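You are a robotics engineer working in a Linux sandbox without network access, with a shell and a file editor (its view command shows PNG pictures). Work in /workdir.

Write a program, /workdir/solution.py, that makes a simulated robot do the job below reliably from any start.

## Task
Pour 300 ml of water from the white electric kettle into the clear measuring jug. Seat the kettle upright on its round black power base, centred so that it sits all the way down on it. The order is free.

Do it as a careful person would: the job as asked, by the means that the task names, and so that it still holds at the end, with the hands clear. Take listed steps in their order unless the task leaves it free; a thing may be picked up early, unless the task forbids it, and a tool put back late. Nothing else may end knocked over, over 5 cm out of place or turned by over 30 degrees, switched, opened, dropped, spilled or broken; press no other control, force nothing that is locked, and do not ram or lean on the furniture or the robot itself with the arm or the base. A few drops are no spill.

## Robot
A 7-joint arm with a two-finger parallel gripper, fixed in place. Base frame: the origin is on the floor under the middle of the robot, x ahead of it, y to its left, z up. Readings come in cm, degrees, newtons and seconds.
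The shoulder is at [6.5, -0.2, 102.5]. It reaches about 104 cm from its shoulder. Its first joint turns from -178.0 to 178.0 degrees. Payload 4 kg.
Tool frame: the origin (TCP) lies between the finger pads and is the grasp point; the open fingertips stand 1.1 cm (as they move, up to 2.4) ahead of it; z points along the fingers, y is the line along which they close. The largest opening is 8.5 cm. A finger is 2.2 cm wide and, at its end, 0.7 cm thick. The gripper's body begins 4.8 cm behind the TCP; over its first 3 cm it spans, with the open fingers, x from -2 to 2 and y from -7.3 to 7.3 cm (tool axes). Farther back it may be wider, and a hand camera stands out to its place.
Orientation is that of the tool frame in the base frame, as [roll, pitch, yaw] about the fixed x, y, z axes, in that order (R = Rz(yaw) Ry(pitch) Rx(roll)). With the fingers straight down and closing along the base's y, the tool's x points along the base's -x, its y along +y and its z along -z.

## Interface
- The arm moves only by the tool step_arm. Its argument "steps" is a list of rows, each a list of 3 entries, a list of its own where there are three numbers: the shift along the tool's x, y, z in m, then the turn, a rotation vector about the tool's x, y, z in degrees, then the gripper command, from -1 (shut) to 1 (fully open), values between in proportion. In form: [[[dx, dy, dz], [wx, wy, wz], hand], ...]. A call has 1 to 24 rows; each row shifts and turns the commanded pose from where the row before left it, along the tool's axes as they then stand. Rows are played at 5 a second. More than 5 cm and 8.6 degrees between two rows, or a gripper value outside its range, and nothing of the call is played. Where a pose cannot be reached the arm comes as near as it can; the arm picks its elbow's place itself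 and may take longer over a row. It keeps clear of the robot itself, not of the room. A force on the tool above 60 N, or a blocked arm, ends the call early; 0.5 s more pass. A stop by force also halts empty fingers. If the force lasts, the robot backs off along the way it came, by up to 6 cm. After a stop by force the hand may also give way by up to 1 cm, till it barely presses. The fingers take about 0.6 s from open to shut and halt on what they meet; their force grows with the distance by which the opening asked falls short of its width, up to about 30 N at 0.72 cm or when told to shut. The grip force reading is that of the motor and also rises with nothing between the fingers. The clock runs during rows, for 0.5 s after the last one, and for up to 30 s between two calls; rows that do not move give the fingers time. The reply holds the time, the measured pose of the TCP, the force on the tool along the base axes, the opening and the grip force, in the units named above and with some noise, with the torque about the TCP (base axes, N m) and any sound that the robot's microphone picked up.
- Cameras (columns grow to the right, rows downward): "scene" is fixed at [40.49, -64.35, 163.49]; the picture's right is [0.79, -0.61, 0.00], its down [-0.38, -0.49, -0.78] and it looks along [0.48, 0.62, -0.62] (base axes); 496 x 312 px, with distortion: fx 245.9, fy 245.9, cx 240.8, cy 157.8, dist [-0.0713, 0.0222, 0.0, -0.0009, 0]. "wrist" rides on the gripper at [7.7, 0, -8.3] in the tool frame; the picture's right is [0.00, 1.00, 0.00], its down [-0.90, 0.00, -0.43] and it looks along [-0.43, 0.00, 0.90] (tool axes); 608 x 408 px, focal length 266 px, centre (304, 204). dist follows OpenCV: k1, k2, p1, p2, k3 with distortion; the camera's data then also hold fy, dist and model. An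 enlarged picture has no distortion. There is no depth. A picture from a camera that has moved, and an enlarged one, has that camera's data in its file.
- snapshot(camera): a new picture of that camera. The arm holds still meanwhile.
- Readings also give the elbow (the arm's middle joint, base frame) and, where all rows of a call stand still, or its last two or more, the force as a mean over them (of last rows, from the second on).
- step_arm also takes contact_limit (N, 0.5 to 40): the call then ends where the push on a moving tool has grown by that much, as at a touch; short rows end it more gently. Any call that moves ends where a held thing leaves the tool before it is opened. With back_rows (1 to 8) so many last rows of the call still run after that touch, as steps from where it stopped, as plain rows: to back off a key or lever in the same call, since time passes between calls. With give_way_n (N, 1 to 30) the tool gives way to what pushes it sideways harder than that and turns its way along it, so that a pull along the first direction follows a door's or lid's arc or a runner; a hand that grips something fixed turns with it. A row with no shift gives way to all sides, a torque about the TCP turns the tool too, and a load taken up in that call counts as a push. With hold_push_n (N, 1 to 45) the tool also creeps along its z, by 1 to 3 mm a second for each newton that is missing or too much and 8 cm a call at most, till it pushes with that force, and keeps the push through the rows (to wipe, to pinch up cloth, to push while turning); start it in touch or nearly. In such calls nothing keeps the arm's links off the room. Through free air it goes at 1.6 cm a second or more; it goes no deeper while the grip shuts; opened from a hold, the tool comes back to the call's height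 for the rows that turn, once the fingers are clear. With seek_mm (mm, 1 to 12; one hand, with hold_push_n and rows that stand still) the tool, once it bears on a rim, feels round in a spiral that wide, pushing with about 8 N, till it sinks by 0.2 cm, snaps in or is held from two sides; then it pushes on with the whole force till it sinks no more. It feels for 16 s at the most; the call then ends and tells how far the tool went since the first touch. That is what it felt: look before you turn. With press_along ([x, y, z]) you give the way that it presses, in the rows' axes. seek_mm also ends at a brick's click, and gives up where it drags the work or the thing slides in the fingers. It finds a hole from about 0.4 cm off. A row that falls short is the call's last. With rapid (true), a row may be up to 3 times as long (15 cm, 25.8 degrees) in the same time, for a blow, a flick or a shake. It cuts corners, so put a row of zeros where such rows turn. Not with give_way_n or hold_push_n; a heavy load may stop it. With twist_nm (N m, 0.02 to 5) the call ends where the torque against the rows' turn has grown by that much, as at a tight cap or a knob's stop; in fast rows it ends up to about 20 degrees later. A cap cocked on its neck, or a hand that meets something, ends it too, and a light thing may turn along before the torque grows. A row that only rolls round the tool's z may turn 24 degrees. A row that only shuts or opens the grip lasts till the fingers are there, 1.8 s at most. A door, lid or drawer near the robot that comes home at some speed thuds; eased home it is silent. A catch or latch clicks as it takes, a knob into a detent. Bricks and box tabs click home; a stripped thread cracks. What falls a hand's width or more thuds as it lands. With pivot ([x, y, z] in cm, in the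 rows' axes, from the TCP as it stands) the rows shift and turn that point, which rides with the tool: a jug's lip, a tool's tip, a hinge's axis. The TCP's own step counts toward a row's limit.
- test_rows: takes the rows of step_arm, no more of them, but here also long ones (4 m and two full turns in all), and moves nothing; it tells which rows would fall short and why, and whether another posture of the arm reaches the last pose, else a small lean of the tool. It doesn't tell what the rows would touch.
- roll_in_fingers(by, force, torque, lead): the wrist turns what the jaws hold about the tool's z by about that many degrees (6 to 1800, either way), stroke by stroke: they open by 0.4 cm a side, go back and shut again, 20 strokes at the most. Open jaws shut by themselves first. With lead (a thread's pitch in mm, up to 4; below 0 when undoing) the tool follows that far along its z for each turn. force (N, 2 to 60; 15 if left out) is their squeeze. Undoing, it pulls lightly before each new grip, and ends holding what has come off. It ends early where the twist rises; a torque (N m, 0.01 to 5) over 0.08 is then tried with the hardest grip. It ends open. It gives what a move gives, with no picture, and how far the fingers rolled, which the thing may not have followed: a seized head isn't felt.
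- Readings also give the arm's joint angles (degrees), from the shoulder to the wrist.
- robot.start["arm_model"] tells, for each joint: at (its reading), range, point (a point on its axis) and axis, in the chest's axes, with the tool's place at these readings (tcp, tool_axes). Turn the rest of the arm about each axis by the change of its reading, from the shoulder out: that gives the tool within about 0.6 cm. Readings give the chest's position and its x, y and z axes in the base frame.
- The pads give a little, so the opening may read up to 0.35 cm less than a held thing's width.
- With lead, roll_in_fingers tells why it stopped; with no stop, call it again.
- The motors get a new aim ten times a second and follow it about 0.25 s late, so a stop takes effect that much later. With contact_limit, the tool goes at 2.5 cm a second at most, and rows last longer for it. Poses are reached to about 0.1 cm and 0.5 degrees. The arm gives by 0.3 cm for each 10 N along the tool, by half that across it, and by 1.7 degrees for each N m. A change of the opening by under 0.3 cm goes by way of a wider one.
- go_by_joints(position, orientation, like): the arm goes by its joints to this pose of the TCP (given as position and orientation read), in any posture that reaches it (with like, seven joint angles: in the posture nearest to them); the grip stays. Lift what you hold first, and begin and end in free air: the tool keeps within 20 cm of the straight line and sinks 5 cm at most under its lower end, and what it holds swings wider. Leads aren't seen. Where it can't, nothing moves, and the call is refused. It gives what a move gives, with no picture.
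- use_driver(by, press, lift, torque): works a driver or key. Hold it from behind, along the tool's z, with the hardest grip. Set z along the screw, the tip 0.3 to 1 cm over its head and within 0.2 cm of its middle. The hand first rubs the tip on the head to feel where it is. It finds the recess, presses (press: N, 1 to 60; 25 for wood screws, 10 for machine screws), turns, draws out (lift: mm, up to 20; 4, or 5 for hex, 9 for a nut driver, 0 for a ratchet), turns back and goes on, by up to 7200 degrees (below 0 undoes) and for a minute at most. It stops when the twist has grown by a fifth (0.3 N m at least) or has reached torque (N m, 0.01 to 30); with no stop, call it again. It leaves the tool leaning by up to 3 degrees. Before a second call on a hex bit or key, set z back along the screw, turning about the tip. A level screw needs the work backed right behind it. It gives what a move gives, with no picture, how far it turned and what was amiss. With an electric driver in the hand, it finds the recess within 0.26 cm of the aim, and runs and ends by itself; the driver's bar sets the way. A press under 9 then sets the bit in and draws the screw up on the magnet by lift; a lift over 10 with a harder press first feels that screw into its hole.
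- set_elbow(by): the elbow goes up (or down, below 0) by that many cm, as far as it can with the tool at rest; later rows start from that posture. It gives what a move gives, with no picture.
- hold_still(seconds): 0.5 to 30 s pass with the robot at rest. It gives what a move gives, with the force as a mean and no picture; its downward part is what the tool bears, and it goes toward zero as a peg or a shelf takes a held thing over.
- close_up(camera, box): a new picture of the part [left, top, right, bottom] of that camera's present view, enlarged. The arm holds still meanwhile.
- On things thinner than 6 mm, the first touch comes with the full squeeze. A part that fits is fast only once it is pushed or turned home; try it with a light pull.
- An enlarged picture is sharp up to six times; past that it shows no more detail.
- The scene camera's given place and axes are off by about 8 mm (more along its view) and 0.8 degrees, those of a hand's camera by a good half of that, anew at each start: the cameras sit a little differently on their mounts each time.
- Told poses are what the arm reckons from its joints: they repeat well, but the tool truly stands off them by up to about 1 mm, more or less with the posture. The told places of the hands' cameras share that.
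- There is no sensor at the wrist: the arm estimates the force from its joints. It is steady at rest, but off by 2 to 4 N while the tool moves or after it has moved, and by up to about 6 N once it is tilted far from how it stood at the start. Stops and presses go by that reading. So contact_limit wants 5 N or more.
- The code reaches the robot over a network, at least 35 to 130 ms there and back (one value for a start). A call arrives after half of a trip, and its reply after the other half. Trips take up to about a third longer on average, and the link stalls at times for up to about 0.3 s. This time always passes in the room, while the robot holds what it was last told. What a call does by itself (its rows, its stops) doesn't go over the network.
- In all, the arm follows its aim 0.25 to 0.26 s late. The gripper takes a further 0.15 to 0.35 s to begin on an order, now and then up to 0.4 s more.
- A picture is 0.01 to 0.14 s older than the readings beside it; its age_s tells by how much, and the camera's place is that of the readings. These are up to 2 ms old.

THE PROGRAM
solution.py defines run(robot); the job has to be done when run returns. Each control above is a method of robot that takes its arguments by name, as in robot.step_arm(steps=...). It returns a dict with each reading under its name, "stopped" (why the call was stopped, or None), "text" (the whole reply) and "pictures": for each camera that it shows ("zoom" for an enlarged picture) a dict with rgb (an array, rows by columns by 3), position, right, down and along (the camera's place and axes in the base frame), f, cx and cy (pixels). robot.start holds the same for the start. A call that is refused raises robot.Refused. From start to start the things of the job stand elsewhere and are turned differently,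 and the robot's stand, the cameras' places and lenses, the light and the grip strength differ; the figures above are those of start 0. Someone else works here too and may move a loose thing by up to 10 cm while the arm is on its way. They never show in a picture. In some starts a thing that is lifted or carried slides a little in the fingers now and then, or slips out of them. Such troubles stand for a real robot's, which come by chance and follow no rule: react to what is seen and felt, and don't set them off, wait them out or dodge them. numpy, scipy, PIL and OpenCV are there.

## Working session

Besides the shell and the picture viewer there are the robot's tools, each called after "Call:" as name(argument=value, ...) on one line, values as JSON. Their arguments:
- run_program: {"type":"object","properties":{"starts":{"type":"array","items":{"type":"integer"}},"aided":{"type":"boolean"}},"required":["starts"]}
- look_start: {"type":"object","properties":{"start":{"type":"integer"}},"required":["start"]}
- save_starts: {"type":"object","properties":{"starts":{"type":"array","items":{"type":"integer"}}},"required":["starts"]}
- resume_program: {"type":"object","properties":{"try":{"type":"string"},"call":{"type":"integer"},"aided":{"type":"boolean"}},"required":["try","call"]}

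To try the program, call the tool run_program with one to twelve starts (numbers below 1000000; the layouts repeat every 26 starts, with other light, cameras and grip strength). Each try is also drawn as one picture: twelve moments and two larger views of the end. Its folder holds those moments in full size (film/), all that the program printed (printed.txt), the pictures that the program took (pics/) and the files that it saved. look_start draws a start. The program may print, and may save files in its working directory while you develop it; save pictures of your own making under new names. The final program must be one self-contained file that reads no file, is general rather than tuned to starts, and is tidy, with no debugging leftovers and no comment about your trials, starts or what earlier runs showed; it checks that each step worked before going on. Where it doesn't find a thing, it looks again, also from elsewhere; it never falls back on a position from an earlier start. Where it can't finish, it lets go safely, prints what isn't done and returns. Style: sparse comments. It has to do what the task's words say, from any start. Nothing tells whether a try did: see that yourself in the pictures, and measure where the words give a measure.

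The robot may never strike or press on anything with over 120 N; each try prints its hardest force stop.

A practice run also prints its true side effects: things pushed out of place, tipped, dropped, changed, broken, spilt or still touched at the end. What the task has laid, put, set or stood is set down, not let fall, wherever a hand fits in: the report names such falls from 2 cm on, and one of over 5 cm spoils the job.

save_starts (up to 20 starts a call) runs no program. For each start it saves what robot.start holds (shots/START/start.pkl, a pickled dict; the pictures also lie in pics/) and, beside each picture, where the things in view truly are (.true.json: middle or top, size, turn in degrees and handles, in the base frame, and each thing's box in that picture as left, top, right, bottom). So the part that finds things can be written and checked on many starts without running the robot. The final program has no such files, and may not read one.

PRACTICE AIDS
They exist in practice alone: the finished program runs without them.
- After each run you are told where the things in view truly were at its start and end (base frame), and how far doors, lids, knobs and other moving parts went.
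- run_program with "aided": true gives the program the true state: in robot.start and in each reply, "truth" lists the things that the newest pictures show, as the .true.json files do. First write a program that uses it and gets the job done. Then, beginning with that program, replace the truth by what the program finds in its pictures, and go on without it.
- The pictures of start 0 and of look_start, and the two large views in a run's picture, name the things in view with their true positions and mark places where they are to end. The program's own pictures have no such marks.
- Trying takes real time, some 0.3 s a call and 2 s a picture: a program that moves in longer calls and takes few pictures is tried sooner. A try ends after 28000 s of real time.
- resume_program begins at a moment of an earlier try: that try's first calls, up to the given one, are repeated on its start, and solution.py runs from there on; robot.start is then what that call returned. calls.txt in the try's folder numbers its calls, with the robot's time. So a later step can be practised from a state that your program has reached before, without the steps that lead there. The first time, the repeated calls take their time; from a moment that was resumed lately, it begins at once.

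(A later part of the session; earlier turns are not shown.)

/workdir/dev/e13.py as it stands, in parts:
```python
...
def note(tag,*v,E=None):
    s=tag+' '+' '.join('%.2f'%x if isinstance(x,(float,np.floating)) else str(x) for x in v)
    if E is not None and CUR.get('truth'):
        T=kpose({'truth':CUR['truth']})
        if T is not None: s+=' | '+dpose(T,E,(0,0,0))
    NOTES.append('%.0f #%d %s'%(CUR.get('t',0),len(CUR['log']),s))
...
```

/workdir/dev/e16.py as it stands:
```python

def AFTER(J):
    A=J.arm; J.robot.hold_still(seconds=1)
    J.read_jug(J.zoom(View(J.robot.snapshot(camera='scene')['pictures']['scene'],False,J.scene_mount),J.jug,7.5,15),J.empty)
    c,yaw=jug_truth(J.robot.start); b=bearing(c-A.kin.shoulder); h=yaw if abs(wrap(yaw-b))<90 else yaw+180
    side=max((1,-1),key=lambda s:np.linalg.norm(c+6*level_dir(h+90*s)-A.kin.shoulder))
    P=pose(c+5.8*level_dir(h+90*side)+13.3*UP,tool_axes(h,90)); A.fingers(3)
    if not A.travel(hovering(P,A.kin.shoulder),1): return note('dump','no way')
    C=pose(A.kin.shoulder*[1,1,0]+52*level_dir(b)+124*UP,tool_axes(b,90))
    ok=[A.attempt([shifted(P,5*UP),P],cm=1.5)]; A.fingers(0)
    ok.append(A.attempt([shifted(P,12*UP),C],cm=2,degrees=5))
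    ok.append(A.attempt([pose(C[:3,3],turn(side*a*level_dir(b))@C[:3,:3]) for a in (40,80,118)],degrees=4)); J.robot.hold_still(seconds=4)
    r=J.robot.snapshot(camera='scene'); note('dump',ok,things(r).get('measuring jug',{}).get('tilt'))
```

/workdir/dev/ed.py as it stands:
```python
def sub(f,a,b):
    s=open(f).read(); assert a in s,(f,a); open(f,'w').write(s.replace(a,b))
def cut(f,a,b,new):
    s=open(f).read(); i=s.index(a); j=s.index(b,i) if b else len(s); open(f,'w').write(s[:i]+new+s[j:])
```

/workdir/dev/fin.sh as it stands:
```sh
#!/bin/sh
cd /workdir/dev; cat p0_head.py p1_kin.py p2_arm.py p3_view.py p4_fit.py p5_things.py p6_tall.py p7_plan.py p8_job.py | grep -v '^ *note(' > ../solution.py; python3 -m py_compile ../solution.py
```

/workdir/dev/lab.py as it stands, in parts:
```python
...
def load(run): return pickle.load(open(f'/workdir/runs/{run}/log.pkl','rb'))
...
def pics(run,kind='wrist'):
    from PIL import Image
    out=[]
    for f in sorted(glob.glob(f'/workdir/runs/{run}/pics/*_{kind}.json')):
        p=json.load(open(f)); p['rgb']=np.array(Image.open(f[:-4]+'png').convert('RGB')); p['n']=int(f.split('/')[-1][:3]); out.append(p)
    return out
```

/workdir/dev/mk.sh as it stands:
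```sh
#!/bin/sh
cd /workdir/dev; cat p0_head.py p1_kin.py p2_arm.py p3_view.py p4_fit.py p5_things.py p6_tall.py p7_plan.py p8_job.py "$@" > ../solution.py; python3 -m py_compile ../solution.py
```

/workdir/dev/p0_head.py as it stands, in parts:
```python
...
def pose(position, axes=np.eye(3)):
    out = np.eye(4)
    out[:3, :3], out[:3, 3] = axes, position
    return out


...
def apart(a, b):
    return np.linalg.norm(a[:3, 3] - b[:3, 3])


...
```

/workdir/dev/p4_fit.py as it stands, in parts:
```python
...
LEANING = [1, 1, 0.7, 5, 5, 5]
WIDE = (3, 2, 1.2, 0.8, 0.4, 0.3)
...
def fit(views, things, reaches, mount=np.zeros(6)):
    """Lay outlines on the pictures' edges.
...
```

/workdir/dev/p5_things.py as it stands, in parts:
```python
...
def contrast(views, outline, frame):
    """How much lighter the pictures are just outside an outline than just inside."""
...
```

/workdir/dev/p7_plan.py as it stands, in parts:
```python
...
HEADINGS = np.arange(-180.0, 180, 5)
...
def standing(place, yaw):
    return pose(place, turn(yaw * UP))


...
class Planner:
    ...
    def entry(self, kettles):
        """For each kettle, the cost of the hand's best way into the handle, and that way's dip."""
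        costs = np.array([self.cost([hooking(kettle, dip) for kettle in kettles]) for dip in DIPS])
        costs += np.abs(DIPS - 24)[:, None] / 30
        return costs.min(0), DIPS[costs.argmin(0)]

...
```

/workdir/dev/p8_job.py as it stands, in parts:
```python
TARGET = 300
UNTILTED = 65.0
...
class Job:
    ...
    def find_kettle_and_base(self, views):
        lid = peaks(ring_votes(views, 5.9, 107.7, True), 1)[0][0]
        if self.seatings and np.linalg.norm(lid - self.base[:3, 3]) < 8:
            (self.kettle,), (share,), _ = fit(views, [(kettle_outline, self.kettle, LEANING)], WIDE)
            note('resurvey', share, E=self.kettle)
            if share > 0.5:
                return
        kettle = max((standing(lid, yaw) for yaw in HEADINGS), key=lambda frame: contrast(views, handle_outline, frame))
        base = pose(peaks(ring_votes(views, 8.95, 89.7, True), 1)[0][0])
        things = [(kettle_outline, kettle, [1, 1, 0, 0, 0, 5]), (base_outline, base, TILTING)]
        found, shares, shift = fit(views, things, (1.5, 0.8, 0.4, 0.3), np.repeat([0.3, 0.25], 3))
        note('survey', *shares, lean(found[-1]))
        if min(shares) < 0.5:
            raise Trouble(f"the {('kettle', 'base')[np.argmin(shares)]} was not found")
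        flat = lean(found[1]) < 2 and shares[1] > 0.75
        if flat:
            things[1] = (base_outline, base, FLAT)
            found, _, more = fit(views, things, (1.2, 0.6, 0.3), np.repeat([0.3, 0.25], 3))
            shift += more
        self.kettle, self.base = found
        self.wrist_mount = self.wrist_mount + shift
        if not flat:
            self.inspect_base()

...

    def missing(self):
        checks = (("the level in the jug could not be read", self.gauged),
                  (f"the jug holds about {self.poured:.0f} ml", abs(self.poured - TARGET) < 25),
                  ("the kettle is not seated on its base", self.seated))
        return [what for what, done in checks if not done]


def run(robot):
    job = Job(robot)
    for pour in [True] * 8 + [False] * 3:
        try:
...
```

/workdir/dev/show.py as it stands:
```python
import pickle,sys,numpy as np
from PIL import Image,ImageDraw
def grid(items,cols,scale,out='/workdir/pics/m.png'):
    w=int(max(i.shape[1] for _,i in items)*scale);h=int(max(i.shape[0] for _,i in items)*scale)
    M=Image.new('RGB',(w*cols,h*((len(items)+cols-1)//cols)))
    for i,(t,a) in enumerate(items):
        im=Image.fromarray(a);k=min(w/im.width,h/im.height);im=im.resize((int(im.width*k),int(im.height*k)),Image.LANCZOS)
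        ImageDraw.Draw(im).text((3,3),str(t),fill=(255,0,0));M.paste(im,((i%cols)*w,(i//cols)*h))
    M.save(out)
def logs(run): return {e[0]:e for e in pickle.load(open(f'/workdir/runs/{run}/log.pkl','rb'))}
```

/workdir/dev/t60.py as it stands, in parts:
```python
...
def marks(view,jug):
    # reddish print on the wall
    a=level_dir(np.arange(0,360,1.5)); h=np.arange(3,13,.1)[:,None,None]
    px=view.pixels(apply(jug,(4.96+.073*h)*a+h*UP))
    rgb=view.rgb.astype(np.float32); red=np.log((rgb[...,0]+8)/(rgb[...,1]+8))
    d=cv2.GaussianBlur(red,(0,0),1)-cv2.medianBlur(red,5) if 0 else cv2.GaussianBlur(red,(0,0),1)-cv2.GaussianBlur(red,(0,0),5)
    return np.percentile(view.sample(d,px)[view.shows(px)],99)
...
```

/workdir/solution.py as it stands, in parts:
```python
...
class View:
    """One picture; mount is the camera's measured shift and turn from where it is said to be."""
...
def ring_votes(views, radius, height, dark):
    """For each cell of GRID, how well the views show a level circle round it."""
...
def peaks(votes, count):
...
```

```bash
cd /workdir/dev; python3 - <<'EOF'
exec(open('ed.py').read())
cut('p8_job.py','    def missing','def run','''    def missing(self):
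        checks = (("no water was poured", self.steepest > UNTILTED),
                  ("the level in the jug could not be read", self.gauged or self.steepest == UNTILTED),
                  (f"the jug holds about {self.poured:.0f} ml", not self.gauged or abs(self.poured - TARGET) < 25),
                  ("the kettle is not seated on its base", self.seated),
                  ("the kettle still hangs on the hand", not self.held))
        return [what for what, done in checks if not done]


''')
EOF
./fin.sh; awk 'length>120' ../solution.py; grep -c note ../solution.py
```

```text
0
```

Call:
run_program(starts=[1040,1041,1042,1043,1044,1045,1046,1047,1048,1049,1050,1051], aided=false)

```text
start 1040: the program ran to its end; ended at 219 s after 153 calls; force stops 0; side effects: none; picture: runs/046_start1040/film.png
truly, at the start (base frame, cm): electric kettle middle [36.1, 23.8, 97.8], turned 26.0 degrees; measuring jug middle [41.1, -1.8, 95.2], turned 111.0 degrees; kettle base top [84.4, 7.7, 89.7], turned -79.0 degrees; kettle lid middle [33.6, 22.6, 107.9], turned to -0.0 degrees (shut 0.0, open 82.0); kettle switch middle [42.6, 16.2, 90.2], turned to -0.0 degrees (shut 0.0, open 14.0)
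truly, at the end (base frame, cm): electric kettle middle [82.7, 4.9, 99.4], turned -123.0 degrees; measuring jug middle [41.1, -1.8, 95.2], turned 111.0 degrees; kettle lid middle [84.3, 7.3, 109.5], turned to -0.0 degrees (shut 0.0, open 82.0); lunch box lid middle [102.1, 0.0, 115.0], turned to -0.0 degrees (shut 0.0, open 105.0); kettle switch middle [73.3, 8.2, 91.8], turned to 0.0 degrees (shut 0.0, open 14.0); lunch box middle [102.4, 0.0, 110.4], turned -93.0 degrees; lid middle [89.0, -19.0, 104.7], turned -90.0 degrees; teacup middle [102.4, 21.0, 111.4], turned -60.0 degrees; kettle base plug middle [96.9, -7.0, 97.5], turned -90.0 degrees; kettle base middle [84.4, 7.7, 89.1], turned -79.0 degrees; kitchen scale middle [71.5, -12.5, 88.9], turned -90.0 degrees; tumbler middle [69.2, 30.5, 95.0], turned -90.0 degrees; glass storage jar middle [89.0, -19.0, 96.2], turned -90.0 degrees; kettle base cord middle [95.7, -2.4, 89.4]; cereal bowl middle [102.4, -22.0, 111.7], turned -90.0 degrees; kitchen scale tare button middle [62.9, -18.0, 89.9], slid to -0.0 (shut 0.0, open 0.2)
truly, parts that move: kettle lid turns from 0 (shut) to 82 (open) degrees: -0 at the start, -0 to -0 on the way, -0 at the end; kettle switch turns from 0 (shut) to 14 (open) degrees: -0 at the start, -0 to -0 on the way, 0 at the end; kitchen scale tare button slides from 0 (shut) to 2 (open) mm: -0 at the start, -0 to -0 on the way, -0 at the end; top drawer slides from 0 (shut) to 475 (open) mm: 0 at the start, 0 to 0 on the way, 0 at the end; second drawer slides from 0 (shut) to 475 (open) mm: 0 at the start, 0 to 0 on the way, 0 at the end; lunch box lid turns from 0 (shut) to 105 (open) degrees: -0 at the start, -0 to -0 on the way, -0 at the end
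Done: the jug holds about 305 ml and the kettle is seated on its base.

start 1041: the program ran to its end; ended at 219 s after 155 calls; force stops 0; side effects: none; picture: runs/046_start1041/film.png
truly, at the start (base frame, cm): electric kettle middle [30.7, 28.4, 97.8], turned 118.0 degrees; measuring jug middle [30.9, 1.5, 95.2], turned 166.0 degrees; kettle base top [68.8, 21.4, 89.7], turned -84.0 degrees; dish cloth middle [40.9, -16.3, 89.4], its own corners [[38.8, -12.6, 88.1], [35.0, -18.3, 88.1], [48.1, -23.5, 88.1], [50.4, -4.9, 88.1]], 30% lying open; kettle lid middle [32.0, 25.9, 107.9], turned to -0.0 degrees (shut 0.0, open 82.0); kitchen scale tare button middle [57.9, -8.0, 89.9], slid to -0.0 (shut 0.0, open 0.2); teapot lid middle [69.4, -22.5, 100.9], turned 0.0 degrees
truly, at the end (base frame, cm): electric kettle middle [67.4, 18.5, 99.4], turned -112.0 degrees; measuring jug middle [30.9, 1.5, 95.2], turned 166.0 degrees; kettle lid middle [68.5, 21.1, 109.5], turned to -0.0 degrees (shut 0.0, open 82.0); kettle switch middle [57.6, 19.9, 91.8], turned to 0.0 degrees (shut 0.0, open 14.0); kettle base middle [68.8, 21.4, 89.1], turned -84.0 degrees; tumbler middle [64.2, 40.5, 95.0], turned -90.0 degrees; kitchen scale middle [66.5, -2.5, 88.9], turned -90.0 degrees; lunch box lid middle [97.1, 10.0, 115.0], turned to -0.0 degrees (shut 0.0, open 105.0); lid middle [84.0, -9.0, 104.7], turned -90.0 degrees; teaspoon middle [51.0, 39.5, 88.7], turned -82.0 degrees; lunch box middle [97.4, 10.0, 110.4], turned -93.0 degrees; kettle base cord middle [84.6, 10.7, 90.6]; teacup middle [97.4, 31.0, 111.4], turned -60.0 degrees; kettle base plug middle [91.9, 3.0, 97.5], turned -90.0 degrees
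truly, parts that move: kettle lid turns from 0 (shut) to 82 (open) degrees: -0 at the start, -0 to -0 on the way, -0 at the end; kitchen scale tare button slides from 0 (shut) to 2 (open) mm: -0 at the start, -0 to -0 on the way, -0 at the end; kettle switch turns from 0 (shut) to 14 (open) degrees: -0 at the start, -0 to -0 on the way, 0 at the end; top drawer slides from 0 (shut) to 475 (open) mm: 0 at the start, 0 to 0 on the way, 0 at the end; lunch box lid turns from 0 (shut) to 105 (open) degrees: -0 at the start, -0 to -0 on the way, -0 at the end
Done: the jug holds about 296 ml and the kettle is seated on its base.

start 1042: the program ran to its end; ended at 199 s after 137 calls; force stops 0; side effects: none; picture: runs/046_start1042/film.png
truly, at the start (base frame, cm): electric kettle middle [34.3, 33.0, 97.8], turned 15.0 degrees; measuring jug middle [32.9, 3.4, 95.2], turned 11.0 degrees; kettle base top [81.8, 17.2, 89.7], turned -92.0 degrees; kettle lid middle [31.6, 32.3, 107.9], turned to -0.0 degrees (shut 0.0, open 82.0); kettle switch middle [39.2, 24.3, 90.2], turned to -0.0 degrees (shut 0.0, open 14.0)
truly, at the end (base frame, cm): electric kettle middle [81.5, 14.2, 99.4], turned -97.0 degrees; measuring jug middle [32.9, 3.4, 95.2], turned 11.0 degrees; kettle lid middle [81.9, 17.0, 109.5], turned to -0.0 degrees (shut 0.0, open 82.0); lunch box lid middle [97.1, 10.0, 115.0], turned to -0.0 degrees (shut 0.0, open 105.0); lunch box middle [97.4, 10.0, 110.4], turned -93.0 degrees; lid middle [84.0, -9.0, 104.7], turned -90.0 degrees; kettle switch middle [71.6, 13.0, 91.8], turned to 0.0 degrees (shut 0.0, open 14.0); kettle base plug middle [91.9, 3.0, 97.5], turned -90.0 degrees; cereal bowl middle [97.4, -12.0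, 111.7], turned -90.0 degrees; teacup middle [97.4, 31.0, 111.4], turned -60.0 degrees; glass storage jar middle [84.0, -9.0, 96.2], turned -90.0 degrees; kettle base middle [81.8, 17.2, 89.1], turned -92.0 degrees; kitchen scale middle [66.5, -2.5, 88.9], turned -90.0 degrees; kettle base cord middle [90.8, 5.5, 89.5]; teapot lid middle [69.4, -22.5, 100.9], turned 0.0 degrees; kitchen scale tare button middle [57.9, -8.0, 89.9], slid to -0.0 (shut 0.0, open 0.2)
truly, parts that move: kettle lid turns from 0 (shut) to 82 (open) degrees: -0 at the start, -0 to -0 on the way, -0 at the end; kettle switch turns from 0 (shut) to 14 (open) degrees: -0 at the start, -0 to -0 on the way, 0 at the end; kitchen scale tare button slides from 0 (shut) to 2 (open) mm: -0 at the start, -0 to -0 on the way, -0 at the end; lunch box lid turns from 0 (shut) to 105 (open) degrees: -0 at the start, -0 to -0 on the way, -0 at the end
Done: the jug holds about 297 ml and the kettle is seated on its base.

start 1043: the program ran to its end; ended at 260 s after 201 calls; force stops 0; side effects: none; picture: runs/046_start1043/film.png
truly, at the start (base frame, cm): electric kettle middle [44.1, 40.2, 97.8], turned -162.0 degrees; measuring jug middle [39.2, 15.9, 95.2], turned -24.0 degrees; kettle base top [84.0, 25.0, 89.7], turned -90.0 degrees; kettle lid middle [46.8, 41.0, 107.9], turned to -0.0 degrees (shut 0.0, open 82.0); kettle switch middle [38.8, 48.6, 90.2], turned to -0.0 degrees (shut 0.0, open 14.0)
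truly, at the end (base frame, cm): electric kettle middle [85.1, 22.2, 99.4], turned -67.0 degrees; measuring jug middle [39.2, 15.9, 95.2], turned -24.0 degrees; kettle lid middle [84.1, 24.8, 109.5], turned to -0.0 degrees (shut 0.0, open 82.0); lunch box lid middle [107.1, 15.0, 115.0], turned to -0.0 degrees (shut 0.0, open 105.0); lid middle [94.0, -4.0, 104.7], turned -90.0 degrees; lunch box middle [107.4, 15.0, 110.4], turned -93.0 degrees; kettle switch middle [77.2, 16.2, 91.8], turned to 0.0 degrees (shut 0.0, open 14.0); kettle base plug middle [101.9, 8.0, 97.5], turned -90.0 degrees; kitchen scale middle [76.5, 2.5, 88.9], turned -90.0 degrees; kettle base middle [84.0, 25.0, 89.1], turned -90.0 degrees; cereal bowl middle [107.4, -7.0, 111.7], turned -90.0 degrees; glass storage jar middle [94.0, -4.0, 96.2], turned -90.0 degrees; teacup middle [107.4, 36.0, 111.4], turned -60.0 degrees; kettle base cord middle [97.7, 13.2, 89.3]; teapot lid middle [79.4, -17.5, 100.9], turned 0.0 degrees; teapot middle [79.0, -17.5, 93.9], turned 0.0 degrees
truly, parts that move: kettle lid turns from 0 (shut) to 82 (open) degrees: -0 at the start, -0 to -0 on the way, -0 at the end; kettle switch turns from 0 (shut) to 14 (open) degrees: -0 at the start, -0 to -0 on the way, 0 at the end; top drawer slides from 0 (shut) to 475 (open) mm: 0 at the start, 0 to 0 on the way, 0 at the end; second drawer slides from 0 (shut) to 475 (open) mm: 0 at the start, 0 to 0 on the way, 0 at the end; lunch box lid turns from 0 (shut) to 105 (open) degrees: -0 at the start, -0 to -0 on the way, -0 at the end
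Starting over: the kettle was not found.
Done: the jug holds about 301 ml and the kettle is seated on its base.

start 1044: the program ran to its end; ended at 208 s after 141 calls; force stops 0; side effects: none; picture: runs/046_start1044/film.png
truly, at the start (base frame, cm): electric kettle middle [29.4, 39.0, 97.8], turned -88.0 degrees; measuring jug middle [31.0, 3.7, 95.2], turned -57.0 degrees; kettle base top [71.3, 14.3, 89.7], turned -96.0 degrees; kettle lid middle [29.4, 41.8, 107.9], turned to -0.0 degrees (shut 0.0, open 82.0); dish cloth middle [40.9, -21.3, 89.4], its own corners [[38.8, -17.6, 88.1], [35.0, -23.3, 88.1], [48.1, -28.5, 88.1], [50.4, -9.9, 88.1]], 30% lying open; kitchen scale tare button middle [57.9, -13.0, 89.9], slid to -0.0 (shut 0.0, open 0.2)
truly, at the end (base frame, cm): electric kettle middle [69.5, 11.8, 99.4], turned -122.0 degrees; measuring jug middle [31.0, 3.7, 95.2], turned -57.0 degrees; kettle lid middle [71.0, 14.1, 109.5], turned to -0.0 degrees (shut 0.0, open 82.0); kettle switch middle [60.0, 14.8, 91.8], turned to 0.0 degrees (shut 0.0, open 14.0); kettle base middle [71.3, 14.3, 89.1], turned -96.0 degrees; lunch box lid middle [97.1, 5.0, 115.0], turned to -0.0 degrees (shut 0.0, open 105.0); tumbler middle [64.2, 35.5, 95.0], turned -90.0 degrees; lid middle [84.0, -14.0, 104.7], turned -90.0 degrees; kitchen scale middle [66.5, -7.5, 88.9], turned -90.0 degrees; lunch box middle [97.4, 5.0, 110.4], turned -93.0 degrees; teaspoon middle [51.0, 34.5, 88.7], turned -82.0 degrees; teacup middle [97.4, 26.0, 111.4], turned -60.0 degrees; kettle base plug middle [91.9, -2.0, 97.5], turned -90.0 degrees; kettle base cord middle [86.1, 2.5, 89.4]
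truly, parts that move: kettle lid turns from 0 (shut) to 82 (open) degrees: -0 at the start, -0 to -0 on the way, -0 at the end; kitchen scale tare button slides from 0 (shut) to 2 (open) mm: -0 at the start, -0 to -0 on the way, -0 at the end; lunch box lid turns from 0 (shut) to 105 (open) degrees: -0 at the start, -0 to -0 on the way, -0 at the end; kettle switch turns from 0 (shut) to 14 (open) degrees: -0 at the start, -0 to -0 on the way, 0 at the end; top drawer slides from 0 (shut) to 475 (open) mm: 0 at the start, 0 to 0 on the way, 0 at the end; second drawer slides from 0 (shut) to 475 (open) mm: 0 at the start, 0 to 0 on the way, 0 at the end
Done: the jug holds about 301 ml and the kettle is seated on its base.

start 1045: the program ran to its end; ended at 249 s after 168 calls; force stops 0; side effects: none; picture: runs/046_start1045/film.png
truly, at the start (base frame, cm): electric kettle middle [33.1, 16.2, 97.8], turned -23.0 degrees; measuring jug middle [37.0, -6.7, 95.2], turned 8.0 degrees; kettle base top [73.2, 17.3, 89.7], turned -87.0 degrees; kettle lid middle [30.5, 17.3, 107.9], turned to -0.0 degrees (shut 0.0, open 82.0); kettle switch middle [31.6, 6.4, 90.2], turned to -0.0 degrees (shut 0.0, open 14.0)
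truly, at the end (base frame, cm): electric kettle middle [72.4, 13.9, 99.4], turned -103.0 degrees; measuring jug middle [37.0, -6.7, 95.2], turned 8.0 degrees; kettle lid middle [73.1, 16.7, 109.5], turned to -0.0 degrees (shut 0.0, open 82.0); kettle switch middle [62.4, 13.7, 91.8], turned to 0.0 degrees (shut 0.0, open 14.0); lunch box lid middle [97.1, 5.0, 115.0], turned to -0.0 degrees (shut 0.0, open 105.0); kettle base middle [73.2, 17.3, 89.1], turned -87.0 degrees; lid middle [84.0, -14.0, 104.7], turned -90.0 degrees; lunch box middle [97.4, 5.0, 110.4], turned -93.0 degrees; kitchen scale middle [66.5, -7.5, 88.9], turned -90.0 degrees; tumbler middle [64.2, 35.5, 95.0], turned -90.0 degrees; teacup middle [97.4, 26.0, 111.4], turned -60.0 degrees; kettle base plug middle [91.9, -2.0, 97.5], turned -90.0 degrees; kettle base cord middle [87.1, 5.2, 89.8]; teaspoon middle [51.0, 34.5, 88.7], turned -82.0 degrees; glass storage jar middle [84.0, -14.0, 96.2], turned -90.0 degrees; teapot lid middle [69.4, -27.5, 100.9], turned 0.0 degrees
truly, parts that move: kettle lid turns from 0 (shut) to 82 (open) degrees: -0 at the start, -0 to -0 on the way, -0 at the end; kettle switch turns from 0 (shut) to 14 (open) degrees: -0 at the start, -0 to -0 on the way, 0 at the end; kitchen scale tare button slides from 0 (shut) to 2 (open) mm: -0 at the start, -0 to -0 on the way, -0 at the end; lunch box lid turns from 0 (shut) to 105 (open) degrees: -0 at the start, -0 to -0 on the way, -0 at the end
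Done: the jug holds about 301 ml and the kettle is seated on its base.

start 1046: the program ran to its end; ended at 214 s after 147 calls; force stops 0; side effects: none; picture: runs/046_start1046/film.png
truly, at the start (base frame, cm): electric kettle middle [45.3, -3.2, 97.8], turned -142.0 degrees; measuring jug middle [24.2, -19.7, 95.2], turned 1.0 degrees; kettle base top [69.2, -47.9, 89.7], turned -127.0 degrees; kettle lid middle [47.6, -1.5, 107.9], turned to -0.0 degrees (shut 0.0, open 82.0); kettle switch middle [37.5, 2.9, 90.2], turned to -0.0 degrees (shut 0.0, open 14.0); teaspoon middle [60.5, -11.7, 88.7], turned -127.0 degrees
truly, at the end (base frame, cm): electric kettle middle [66.5, -49.1, 99.4], turned -153.0 degrees; measuring jug middle [24.2, -19.7, 95.2], turned 1.0 degrees; kettle lid middle [69.0, -47.9, 109.5], turned to -0.0 degrees (shut 0.0, open 82.0); lunch box lid middle [72.2, -65.1, 115.0], turned to -0.0 degrees (shut 0.0, open 105.0); lunch box middle [72.4, -65.3, 110.4], turned -138.0 degrees; kettle switch middle [59.9, -41.7, 91.8], turned to 0.0 degrees (shut 0.0, open 14.0); lid middle [49.5, -69.3, 104.7], turned -135.0 degrees; teacup middle [87.3, -50.5, 111.4], turned -105.0 degrees; kettle base plug middle [63.6, -66.4, 97.5], turned -135.0 degrees; kettle base middle [69.2, -47.9, 89.1], turned -127.0 degrees; cereal bowl middle [56.9, -80.9, 111.7], turned -135.0 degrees; kitchen scale middle [41.7, -52.3, 88.9], turned -135.0 degrees; kettle base cord middle [67.1, -62.1, 89.5]; glass storage jar middle [49.5, -69.3, 96.2], turned -135.0 degrees; tumbler middle [70.5, -20.3, 95.0], turned -135.0 degrees; kitchen scale tare button middle [31.8, -50.1, 89.9], slid to -0.0 (shut 0.0, open 0.2)
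truly, parts that move: kettle lid turns from 0 (shut) to 82 (open) degrees: -0 at the start, -0 to -0 on the way, -0 at the end; kettle switch turns from 0 (shut) to 14 (open) degrees: -0 at the start, -0 to -0 on the way, 0 at the end; kitchen scale tare button slides from 0 (shut) to 2 (open) mm: -0 at the start, -0 to -0 on the way, -0 at the end; top drawer slides from 0 (shut) to 475 (open) mm: 0 at the start, 0 to 0 on the way, 0 at the end; lunch box lid turns from 0 (shut) to 105 (open) degrees: -0 at the start, -0 to -0 on the way, -0 at the end
Done: the jug holds about 295 ml and the kettle is seated on its base.

start 1047: the program ran to its end; ended at 195 s after 142 calls; force stops 0; side effects: none; picture: runs/046_start1047/film.png
truly, at the start (base frame, cm): electric kettle middle [33.0, 35.0, 97.8], turned 116.0 degrees; measuring jug middle [37.3, 3.6, 95.2], turned 93.0 degrees; kettle base top [80.1, 21.0, 89.7], turned -83.0 degrees; kettle lid middle [34.2, 32.5, 107.9], turned to -0.0 degrees (shut 0.0, open 82.0); kettle switch middle [40.6, 41.5, 90.2], turned to -0.0 degrees (shut 0.0, open 14.0); teaspoon middle [51.0, 39.5, 88.7], turned -82.0 degrees
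truly, at the end (base frame, cm): electric kettle middle [79.0, 17.9, 99.4], turned -108.0 degrees; measuring jug middle [37.3, 3.6, 95.2], turned 93.0 degrees; kettle lid middle [79.9, 20.6, 109.5], turned to -0.0 degrees (shut 0.0, open 82.0); lunch box lid middle [97.1, 10.0, 115.0], turned to -0.0 degrees (shut 0.0, open 105.0); lunch box middle [97.4, 10.0, 110.4], turned -93.0 degrees; kettle switch middle [69.1, 18.6, 91.8], turned to 0.0 degrees (shut 0.0, open 14.0); lid middle [84.0, -9.0, 104.7], turned -90.0 degrees; teacup middle [97.4, 31.0, 111.4], turned -60.0 degrees; kettle base plug middle [91.9, 3.0, 97.5], turned -90.0 degrees; kettle base middle [80.1, 21.0, 89.1], turned -83.0 degrees; kitchen scale middle [66.5, -2.5, 88.9], turned -90.0 degrees; tumbler middle [64.2, 40.5, 95.0], turned -90.0 degrees; kettle base cord middle [90.8, 9.3, 89.4]; cereal bowl middle [97.4, -12.0, 111.7], turned -90.0 degrees; glass storage jar middle [84.0, -9.0, 96.2], turned -90.0 degrees; kitchen scale tare button middle [57.9, -8.0, 89.9], slid to -0.0 (shut 0.0, open 0.2)
truly, parts that move: kettle lid turns from 0 (shut) to 82 (open) degrees: -0 at the start, -0 to -0 on the way, -0 at the end; kettle switch turns from 0 (shut) to 14 (open) degrees: -0 at the start, -0 to -0 on the way, 0 at the end; top drawer slides from 0 (shut) to 475 (open) mm: 0 at the start, 0 to 0 on the way, 0 at the end; kitchen scale tare button slides from 0 (shut) to 2 (open) mm: -0 at the start, -0 to -0 on the way, -0 at the end; second drawer slides from 0 (shut) to 475 (open) mm: 0 at the start, 0 to 0 on the way, 0 at the end; lunch box lid turns from 0 (shut) to 105 (open) degrees: -0 at the start, -0 to -0 on the way, -0 at the end
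Done: the jug holds about 297 ml and the kettle is seated on its base.

start 1048: the program ran to its end; ended at 200 s after 144 calls; force stops 0; side effects: none; picture: runs/046_start1048/film.png
truly, at the start (base frame, cm): electric kettle middle [35.7, 31.6, 97.8], turned 115.0 degrees; measuring jug middle [44.6, 6.2, 95.2], turned -155.0 degrees; kettle base top [78.8, 17.7, 89.7], turned -84.0 degrees; kettle lid middle [36.8, 29.1, 107.9], turned to -0.0 degrees (shut 0.0, open 82.0)
truly, at the end (base frame, cm): electric kettle middle [77.2, 14.7, 99.4], turned -123.0 degrees; measuring jug middle [44.6, 6.2, 95.2], turned -155.0 degrees; kettle lid middle [78.7, 17.0, 109.5], turned to -0.0 degrees (shut 0.0, open 82.0); kettle switch middle [67.7, 17.9, 91.8], turned to 0.0 degrees (shut 0.0, open 14.0); lunch box lid middle [102.1, 10.0, 115.0], turned to -0.0 degrees (shut 0.0, open 105.0); kettle base middle [78.8, 17.7, 89.1], turned -84.0 degrees; lid middle [89.0, -9.0, 104.7], turned -90.0 degrees; lunch box middle [102.4, 10.0, 110.4], turned -93.0 degrees; kitchen scale middle [71.5, -2.5, 88.9], turned -90.0 degrees; tumbler middle [69.2, 40.5, 95.0], turned -90.0 degrees; kettle base plug middle [96.9, 3.0, 97.5], turned -90.0 degrees; kitchen scale tare button middle [62.9, -8.0, 89.9], slid to -0.0 (shut 0.0, open 0.2); teacup middle [102.4, 31.0, 111.4], turned -60.0 degrees; kettle base cord middle [93.1, 7.5, 89.3]; glass storage jar middle [89.0, -9.0, 96.2], turned -90.0 degrees; teaspoon middle [56.0, 39.5, 88.7], turned -82.0 degrees
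truly, parts that move: kettle lid turns from 0 (shut) to 82 (open) degrees: -0 at the start, -0 to -0 on the way, -0 at the end; kitchen scale tare button slides from 0 (shut) to 2 (open) mm: -0 at the start, -0 to -0 on the way, -0 at the end; kettle switch turns from 0 (shut) to 14 (open) degrees: -0 at the start, -0 to -0 on the way, 0 at the end; top drawer slides from 0 (shut) to 475 (open) mm: 0 at the start, 0 to 0 on the way, 0 at the end; second drawer slides from 0 (shut) to 475 (open) mm: 0 at the start, 0 to 0 on the way, 0 at the end; lunch box lid turns from 0 (shut) to 105 (open) degrees: -0 at the start, -0 to -0 on the way, -0 at the end
Done: the jug holds about 301 ml and the kettle is seated on its base.

start 1049: the program ran to its end; ended at 205 s after 149 calls; force stops 0; side effects: none; picture: runs/046_start1049/film.png
truly, at the start (base frame, cm): electric kettle middle [32.6, 35.0, 97.8], turned -81.0 degrees; measuring jug middle [36.6, 4.2, 95.2], turned 157.0 degrees; kettle base top [76.2, 26.3, 89.7], turned -174.0 degrees; kettle lid middle [32.2, 37.8, 107.9], turned to -0.0 degrees (shut 0.0, open 82.0); kettle switch middle [23.5, 31.1, 90.2], turned to -0.0 degrees (shut 0.0, open 14.0)
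truly, at the end (base frame, cm): electric kettle middle [75.0, 23.5, 99.4], turned -113.0 degrees; measuring jug middle [36.6, 4.2, 95.2], turned 157.0 degrees; kettle lid middle [76.1, 26.0, 109.5], turned to -0.0 degrees (shut 0.0, open 82.0); kettle switch middle [65.1, 25.0, 91.8], turned to 0.0 degrees (shut 0.0, open 14.0); lunch box lid middle [97.1, 15.0, 115.0], turned to -0.0 degrees (shut 0.0, open 105.0); lunch box middle [97.4, 15.0, 110.4], turned -93.0 degrees; lid middle [84.0, -4.0, 104.7], turned -90.0 degrees; kettle base middle [76.2, 26.3, 89.1], turned -174.0 degrees; teacup middle [97.4, 36.0, 111.4], turned -60.0 degrees; kettle base cord middle [81.9, 11.9, 90.5]; tumbler middle [64.2, 45.5, 95.0], turned -90.0 degrees; kettle base plug middle [91.9, 8.0, 97.5], turned -90.0 degrees; kitchen scale middle [66.5, 2.5, 88.9], turned -90.0 degrees; glass storage jar middle [84.0, -4.0, 96.2], turned -90.0 degrees; teaspoon middle [51.0, 44.5, 88.7], turned -82.0 degrees; cereal bowl middle [97.4, -7.0, 111.7], turned -90.0 degrees
truly, parts that move: kettle lid turns from 0 (shut) to 82 (open) degrees: -0 at the start, -0 to -0 on the way, -0 at the end; kettle switch turns from 0 (shut) to 14 (open) degrees: -0 at the start, -0 to -0 on the way, 0 at the end; kitchen scale tare button slides from 0 (shut) to 2 (open) mm: -0 at the start, -0 to -0 on the way, -0 at the end; top drawer slides from 0 (shut) to 475 (open) mm: 0 at the start, 0 to 0 on the way, 0 at the end; second drawer slides from 0 (shut) to 475 (open) mm: 0 at the start, 0 to 0 on the way, 0 at the end; lunch box lid turns from 0 (shut) to 105 (open) degrees: -0 at the start, -0 to -0 on the way, -0 at the end
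Done: the jug holds about 303 ml and the kettle is seated on its base.

start 1050: the program ran to its end; ended at 210 s after 155 calls; force stops 0; side effects: none; picture: runs/046_start1050/film.png
truly, at the start (base frame, cm): electric kettle middle [35.8, 35.6, 97.8], turned 175.0 degrees; measuring jug middle [40.0, 15.3, 95.2], turned 178.0 degrees; kettle base top [77.8, 29.6, 89.7], turned 178.0 degrees; kettle lid middle [38.6, 35.3, 107.9], turned to -0.0 degrees (shut 0.0, open 82.0); kettle switch middle [34.2, 45.4, 90.2], turned to -0.0 degrees (shut 0.0, open 14.0); teaspoon middle [51.0, 49.5, 88.7], turned -82.0 degrees
truly, at the end (base frame, cm): electric kettle middle [76.4, 26.8, 99.4], turned -113.0 degrees; measuring jug middle [40.0, 15.3, 95.2], turned 178.0 degrees; kettle lid middle [77.5, 29.4, 109.5], turned to -0.0 degrees (shut 0.0, open 82.0); lunch box lid middle [97.1, 20.0, 115.0], turned to -0.0 degrees (shut 0.0, open 105.0); kettle switch middle [66.5, 28.3, 91.8], turned to 0.0 degrees (shut 0.0, open 14.0); lunch box middle [97.4, 20.0, 110.4], turned -93.0 degrees; lid middle [84.0, 1.0, 104.7], turned -90.0 degrees; kettle base middle [77.8, 29.6, 89.1], turned 178.0 degrees; teacup middle [97.4, 41.0, 111.4], turned -60.0 degrees; kettle base cord middle [81.9, 16.3, 90.7]; kettle base plug middle [91.9, 13.0, 97.5], turned -90.0 degrees; kitchen scale middle [66.5, 7.5, 88.9], turned -90.0 degrees; tumbler middle [64.2, 50.5, 95.0], turned -90.0 degrees; glass storage jar middle [84.0, 1.0, 96.2], turned -90.0 degrees; kitchen scale tare button middle [57.9, 2.0, 89.9], slid to -0.0 (shut 0.0, open 0.2); cereal bowl middle [97.4, -2.0, 111.7], turned -90.0 degrees
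truly, parts that move: kettle lid turns from 0 (shut) to 82 (open) degrees: -0 at the start, -0 to -0 on the way, -0 at the end; kettle switch turns from 0 (shut) to 14 (open) degrees: -0 at the start, -0 to -0 on the way, 0 at the end; top drawer slides from 0 (shut) to 475 (open) mm: 0 at the start, 0 to 0 on the way, 0 at the end; kitchen scale tare button slides from 0 (shut) to 2 (open) mm: -0 at the start, -0 to -0 on the way, -0 at the end; second drawer slides from 0 (shut) to 475 (open) mm: 0 at the start, 0 to 0 on the way, 0 at the end; lunch box lid turns from 0 (shut) to 105 (open) degrees: -0 at the start, -0 to -0 on the way, -0 at the end
Done: the jug holds about 301 ml and the kettle is seated on its base.

start 1051: the program ran to its end; ended at 224 s after 152 calls; force stops 0; side effects: none; picture: runs/046_start1051/film.png
truly, at the start (base frame, cm): electric kettle middle [33.1, 45.5, 97.8], turned 134.0 degrees; measuring jug middle [35.3, 14.7, 95.2], turned 17.0 degrees; kettle base top [74.0, 30.0, 89.7], turned -90.0 degrees; kettle lid middle [35.0, 43.5, 107.9], turned to -0.0 degrees (shut 0.0, open 82.0)
truly, at the end (base frame, cm): electric kettle middle [72.7, 27.2, 99.4], turned -112.0 degrees; measuring jug middle [35.3, 14.7, 95.2], turned 17.0 degrees; kettle lid middle [73.8, 29.8, 109.5], turned to -0.0 degrees (shut 0.0, open 82.0); kettle switch middle [62.8, 28.5, 91.8], turned to 0.0 degrees (shut 0.0, open 14.0); lunch box lid middle [97.1, 20.0, 115.0], turned to -0.0 degrees (shut 0.0, open 105.0); kettle base middle [74.0, 30.0, 89.1], turned -90.0 degrees; lid middle [84.0, 1.0, 104.7], turned -90.0 degrees; lunch box middle [97.4, 20.0, 110.4], turned -93.0 degrees; kitchen scale middle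 [66.5, 7.5, 88.9], turned -90.0 degrees; tumbler middle [64.2, 50.5, 95.0], turned -90.0 degrees; teacup middle [97.4, 41.0, 111.4], turned -60.0 degrees; kettle base plug middle [91.9, 13.0, 97.5], turned -90.0 degrees; kettle base cord middle [87.7, 18.2, 89.3]; glass storage jar middle [84.0, 1.0, 96.2], turned -90.0 degrees; teaspoon middle [51.0, 49.5, 88.7], turned -82.0 degrees; teapot lid middle [69.4, -12.5, 100.9], turned 0.0 degrees
truly, parts that move: kettle lid turns from 0 (shut) to 82 (open) degrees: -0 at the start, -0 to -0 on the way, -0 at the end; kitchen scale tare button slides from 0 (shut) to 2 (open) mm: -0 at the start, -0 to -0 on the way, -0 at the end; kettle switch turns from 0 (shut) to 14 (open) degrees: -0 at the start, -0 to -0 on the way, 0 at the end; top drawer slides from 0 (shut) to 475 (open) mm: 0 at the start, 0 to 0 on the way, 0 at the end; lunch box lid turns from 0 (shut) to 105 (open) degrees: -0 at the start, -0 to -0 on the way, -0 at the end
Done: the jug holds about 295 ml and the kettle is seated on its base.
```

```bash
cd /workdir/dev; cp ../solution.py sol_v046.py; cat > t63.py <<'EOF'
exec(open('lab.py').read()); import sys
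it=[]
for d in sorted(sum((glob.glob(f'../runs/{r}_*') for r in sys.argv[1:]),[])):
    Z=[p for p in pics(d[8:],'zoom') if p['position'][2]>150]
    im=Z[-1]['rgb']; h,w=im.shape[:2]; im=im[h//3:,w//2-150:w//2+150]
    lo,hi=np.percentile(im,[2,99]); it.append((d[12:],(np.clip((im-lo)/(hi-lo),0,1)**1.3*255).astype(np.uint8)))
grid(it,6 if len(it)<13 else 7,.85 if len(it)<13 else .72)
EOF
python3 t63.py 046; cat > t64.py <<'EOF'
exec(open('lab.py').read()); import sys
P=pics('046_start1043')
for V in ([View(p) for p in P[1:12]],[View(p) for p in P[12:23]]):
    pk=peaks(ring_votes(V,5.9,107.7,True),3); print([(p[:2].round(1),round(float(v),2)) for p,v in pk], [(p[:2].round(1),round(float(v),2)) for p,v in peaks(ring_votes(V,8.95,89.7,True),2)])
EOF
python3 t64.py
```

```text
[(array([107.,  -8.]), 0.28), (array([47., 40.]), 0.27), (array([68.6, 22. ]), 0.18)] [(array([83.4, 24.8]), 0.35), (array([ 83.8, -18.4]), 0.17)]
[(array([47. , 40.8]), 0.27), (array([106.6,  -7.6]), 0.23), (array([66.6, 23.2]), 0.17)] [(array([83. , 24.8]), 0.35), (array([ 51., -12.]), 0.17)]Traceback (most recent call last):
  File "/workdir/dev/t63.py", line 5, in <module>
    im=Z[-1]['rgb']; h,w=im.shape[:2]; im=im[h//3:,w//2-150:w//2+150]
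       ~^^^^
IndexError: list index out of range
```

View /workdir/pics/m.png

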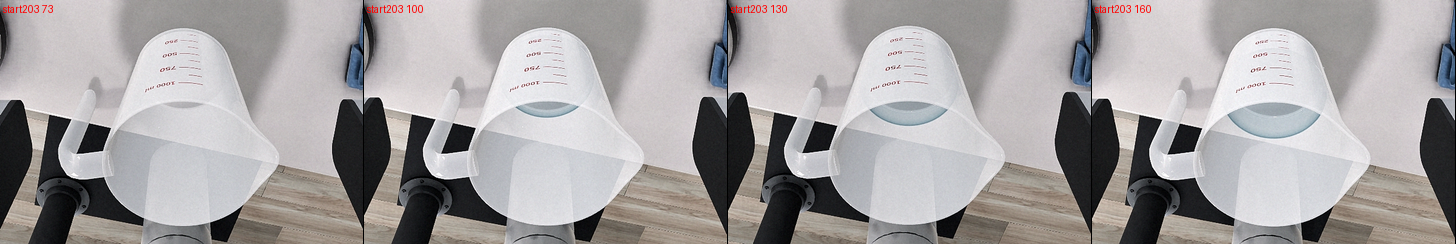

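```bash
cd /workdir/dev; sed -i "s/if p\['position'\]\[2\]>150/if np.allclose(p['position'],pics(d[8:],'scene')[0]['position'],atol=.1)/" t63.py; python3 t63.py 046; cat > t64.py <<'EOF'
exec(open('lab.py').read()); import sys
from multiprocessing import Pool
def one(d):
    P=pics(d[8:]); V=[View(p) for p in P[1:12]]
    o=[]
    for p,v in peaks(ring_votes(V,5.9,107.7,True),3):
        k=max((standing(p,y) for y in HEADINGS),key=lambda f:contrast(V,handle_outline,f))
        o.append('%.2f+%.2f'%(v,contrast(V,handle_outline,k)))
    b=['%.2f+%.2f'%(v,contrast(V,base_outline,pose(p))) for p,v in peaks(ring_votes(V,8.95,89.7,True),2)]
    return ' '.join([d[8:11],d[17:],'K']+o+['B']+b)
with Pool(6) as p: print('\n'.join(p.map(one,sorted(sum((glob.glob(f'../runs/{r}_*') for r in sys.argv[1:]),[])))))
EOF
python3 t64.py 040 042 046
```

```text
040 12 K 0.42+0.60 0.26+0.10 0.15+0.07 B 0.36+0.38 0.20+0.10
040 18 K 0.52+0.51 0.19+0.12 0.18+0.06 B 0.52+0.36 0.23+0.15
040 19 K 0.49+0.47 0.26+0.07 0.21+0.13 B 0.51+0.36 0.22+0.14
040 20 K 0.43+0.55 0.22+0.12 0.18+0.09 B 0.48+0.32 0.20+0.13
040 21 K 0.40+0.27 0.22+0.08 0.17+0.03 B 0.57+0.42 0.22+0.10
040 22 K 0.35+0.64 0.27+0.07 0.21+0.03 B 0.40+0.32 0.20+0.10
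040 24 K 0.36+0.41 0.24+0.08 0.17+0.06 B 0.45+0.39 0.23+0.12
040 25 K 0.46+0.44 0.25+0.09 0.16+0.10 B 0.54+0.51 0.24+0.13
040 4 K 0.36+0.41 0.24+0.07 0.20+0.12 B 0.46+0.53 0.20+0.13
040 5 K 0.43+0.45 0.25+0.07 0.17+0.07 B 0.63+0.46 0.24+0.12
042 104 K 0.46+0.52 0.30+0.06 0.21+0.14 B 0.54+0.42 0.22+0.12
042 131 K 0.45+0.35 0.25+0.06 0.16+0.04 B 0.60+0.53 0.22+0.11
042 134 K 0.45+0.41 0.27+0.07 0.21+0.13 B 0.57+0.41 0.23+0.15
042 136 K 0.45+0.48 0.24+0.09 0.17+0.12 B 0.45+0.32 0.23+0.13
042 148 K 0.48+0.46 0.20+0.07 0.18+0.10 B 0.54+0.38 0.23+0.14
042 150 K 0.45+0.55 0.24+0.12 0.17+0.08 B 0.49+0.34 0.21+0.12
042 153 K 0.45+0.60 0.24+0.09 0.15+0.09 B 0.44+0.36 0.18+0.09
042 154 K 0.37+0.39 0.25+0.08 0.19+0.04 B 0.51+0.36 0.20+0.13
046 1040 K 0.46+0.53 0.22+0.05 0.17+0.06 B 0.58+0.37 0.22+0.14
046 1041 K 0.37+0.34 0.22+0.08 0.16+0.06 B 0.51+0.41 0.20+0.11
046 1042 K 0.49+0.57 0.20+0.06 0.16+0.05 B 0.57+0.33 0.23+0.16
046 1043 K 0.28+0.12 0.27+0.51 0.18+0.06 B 0.35+0.42 0.17+0.09
046 1044 K 0.40+0.38 0.22+0.06 0.16+0.08 B 0.55+0.48 0.22+0.14
046 1045 K 0.42+0.49 0.24+0.07 0.20+0.11 B 0.57+0.46 0.23+0.13
046 1046 K 0.53+0.50 0.25+0.08 0.19+0.12 B 0.51+0.32 0.24+0.13
046 1047 K 0.38+0.34 0.26+0.07 0.18+0.10 B 0.38+0.40 0.20+0.12
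046 1048 K 0.45+0.45 0.29+0.12 0.16+0.08 B 0.58+0.35 0.23+0.12
046 1049 K 0.49+0.45 0.27+0.07 0.21+0.04 B 0.53+0.30 0.20+0.12
046 1050 K 0.47+0.58 0.23+0.08 0.18+0.09 B 0.52+0.33 0.21+0.15
046 1051 K 0.30+0.54 0.21+0.07 0.18+0.12 B 0.48+0.38 0.20+0.14
```

View /workdir/pics/m.png

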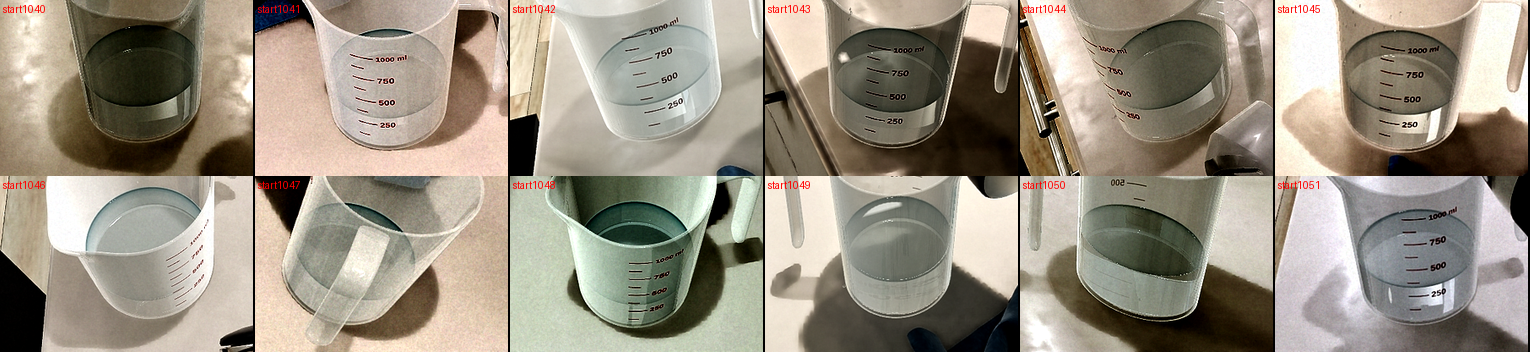

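```bash
cd /workdir/dev; grep -l -i 'spil' ../runs/*/printed.txt ../runs/*/*.txt 2>/dev/null | head; grep -h -i -r 'dump' ../runs/0*/notes.txt | head -12; ls ../runs/046_start1045; cat > t65.py <<'EOF'
exec(open('lab.py').read()); import sys
it=[]
for d in ('046_start1045','046_start1043','046_start1042'):
    S=pics(d,'scene')[0]['position']; Z=[p for p in pics(d,'zoom') if np.allclose(p['position'],S,atol=.1)]
    print(d,S,Z[-1]['f'])
    im=Z[-1]['rgb']; h,w=im.shape[:2]; im=cv2.resize(im[:,w//2-120:w//2+120],None,fx=2,fy=2,interpolation=cv2.INTER_CUBIC)
    it.append((d[4:],im))
grid(it,3,1)
EOF
python3 t65.py; python3 -c "
import numpy as np,pickle
print(np.load('/workdir/dev/marks.npy').shape)"; grep -l 'marks.npy' *.py
```

```text
238 #39 dump [True, False, True] 121
204 #38 dump [True, False, True] 0
267 #52 dump [True, False, True] 121
206 #38 dump [True, False, False] 12
230 #45 dump [True, False, True] 121
186 #36 dump [True, False, False] 12
223 #45 dump [True, False, False] 16
234 #39 dump [True, False, True] 121
232 #40 dump [True, False, True] 121
218 #39 dump [True, False, True] 120
238 #39 dump [True, False, True] 0
218 #39 dump [True, False, False] 15
calls.txt
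film
film.png
pics
printed.txt
solution.py
046_start1045 [39.82, -64.16, 147.55] 1105.9
046_start1043 [5.28, -49.23, 163.44] 1393.3
046_start1042 [40.34, -64.13, 147.66] 1045.7
(350, 450)
t20.py
```

View /workdir/pics/m.png

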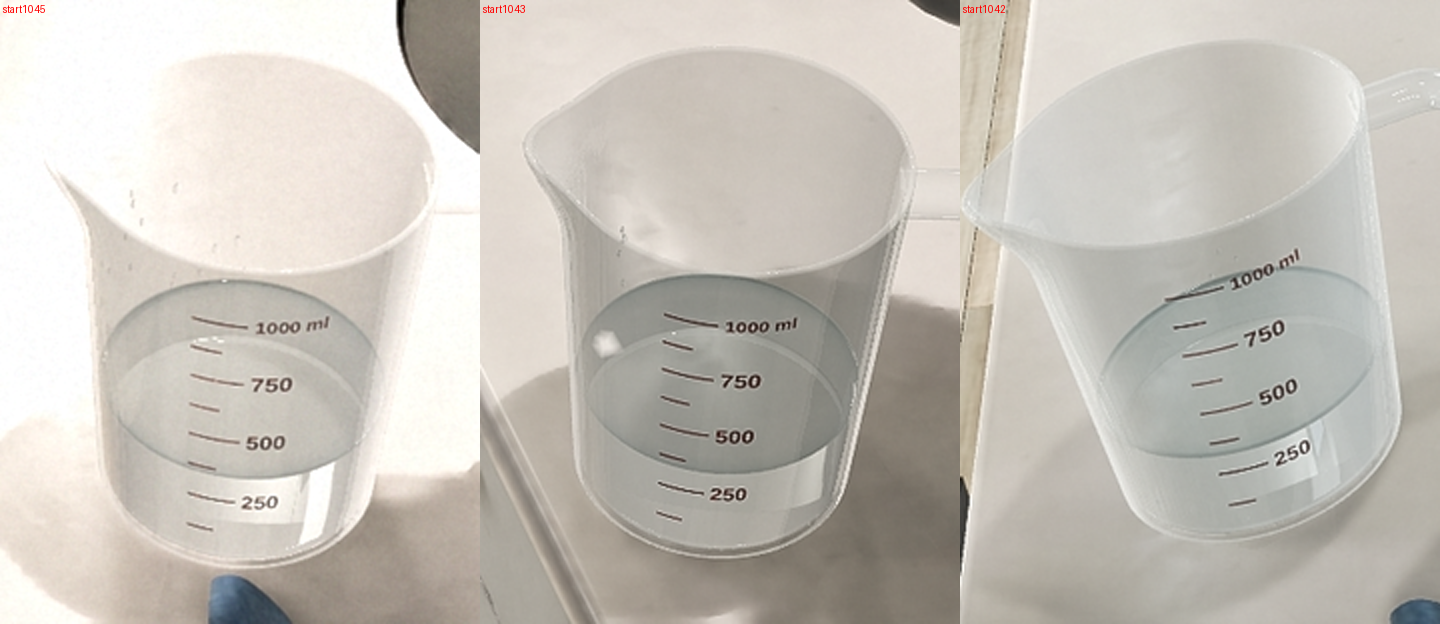

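```bash
cd /workdir/dev; grep -l 'dump.*12[01]' ../runs/0*/notes.txt; python3 - <<'EOF'
exec(open('ed.py').read())
cut('p8_job.py','        lid = peaks(','        base = pose(peaks(','''        if self.seatings and apart(self.kettle, self.base) < 8:
            (kettle,), (share,), _ = fit(views, [(kettle_outline, self.kettle, LEANING)], WIDE)
            note('resurvey', share, E=kettle)
            if share > 0.5:
                self.kettle = kettle
                return
        lids = peaks(ring_votes(views, 5.9, 107.7, True), 3)
        kettles = [(standing(lid, yaw), vote) for lid, vote in lids for yaw in HEADINGS]
        kettle = max(kettles, key=lambda entry: entry[1] + contrast(views, handle_outline, entry[0]))[0]
''')
EOF
./mk.sh dbg.py e13.py e16.py
```

```text
../runs/035_start0/notes.txt
../runs/035_start10/notes.txt
../runs/035_start12/notes.txt
../runs/035_start23/notes.txt
../runs/035_start3/notes.txt
../runs/035_start6/notes.txt
```

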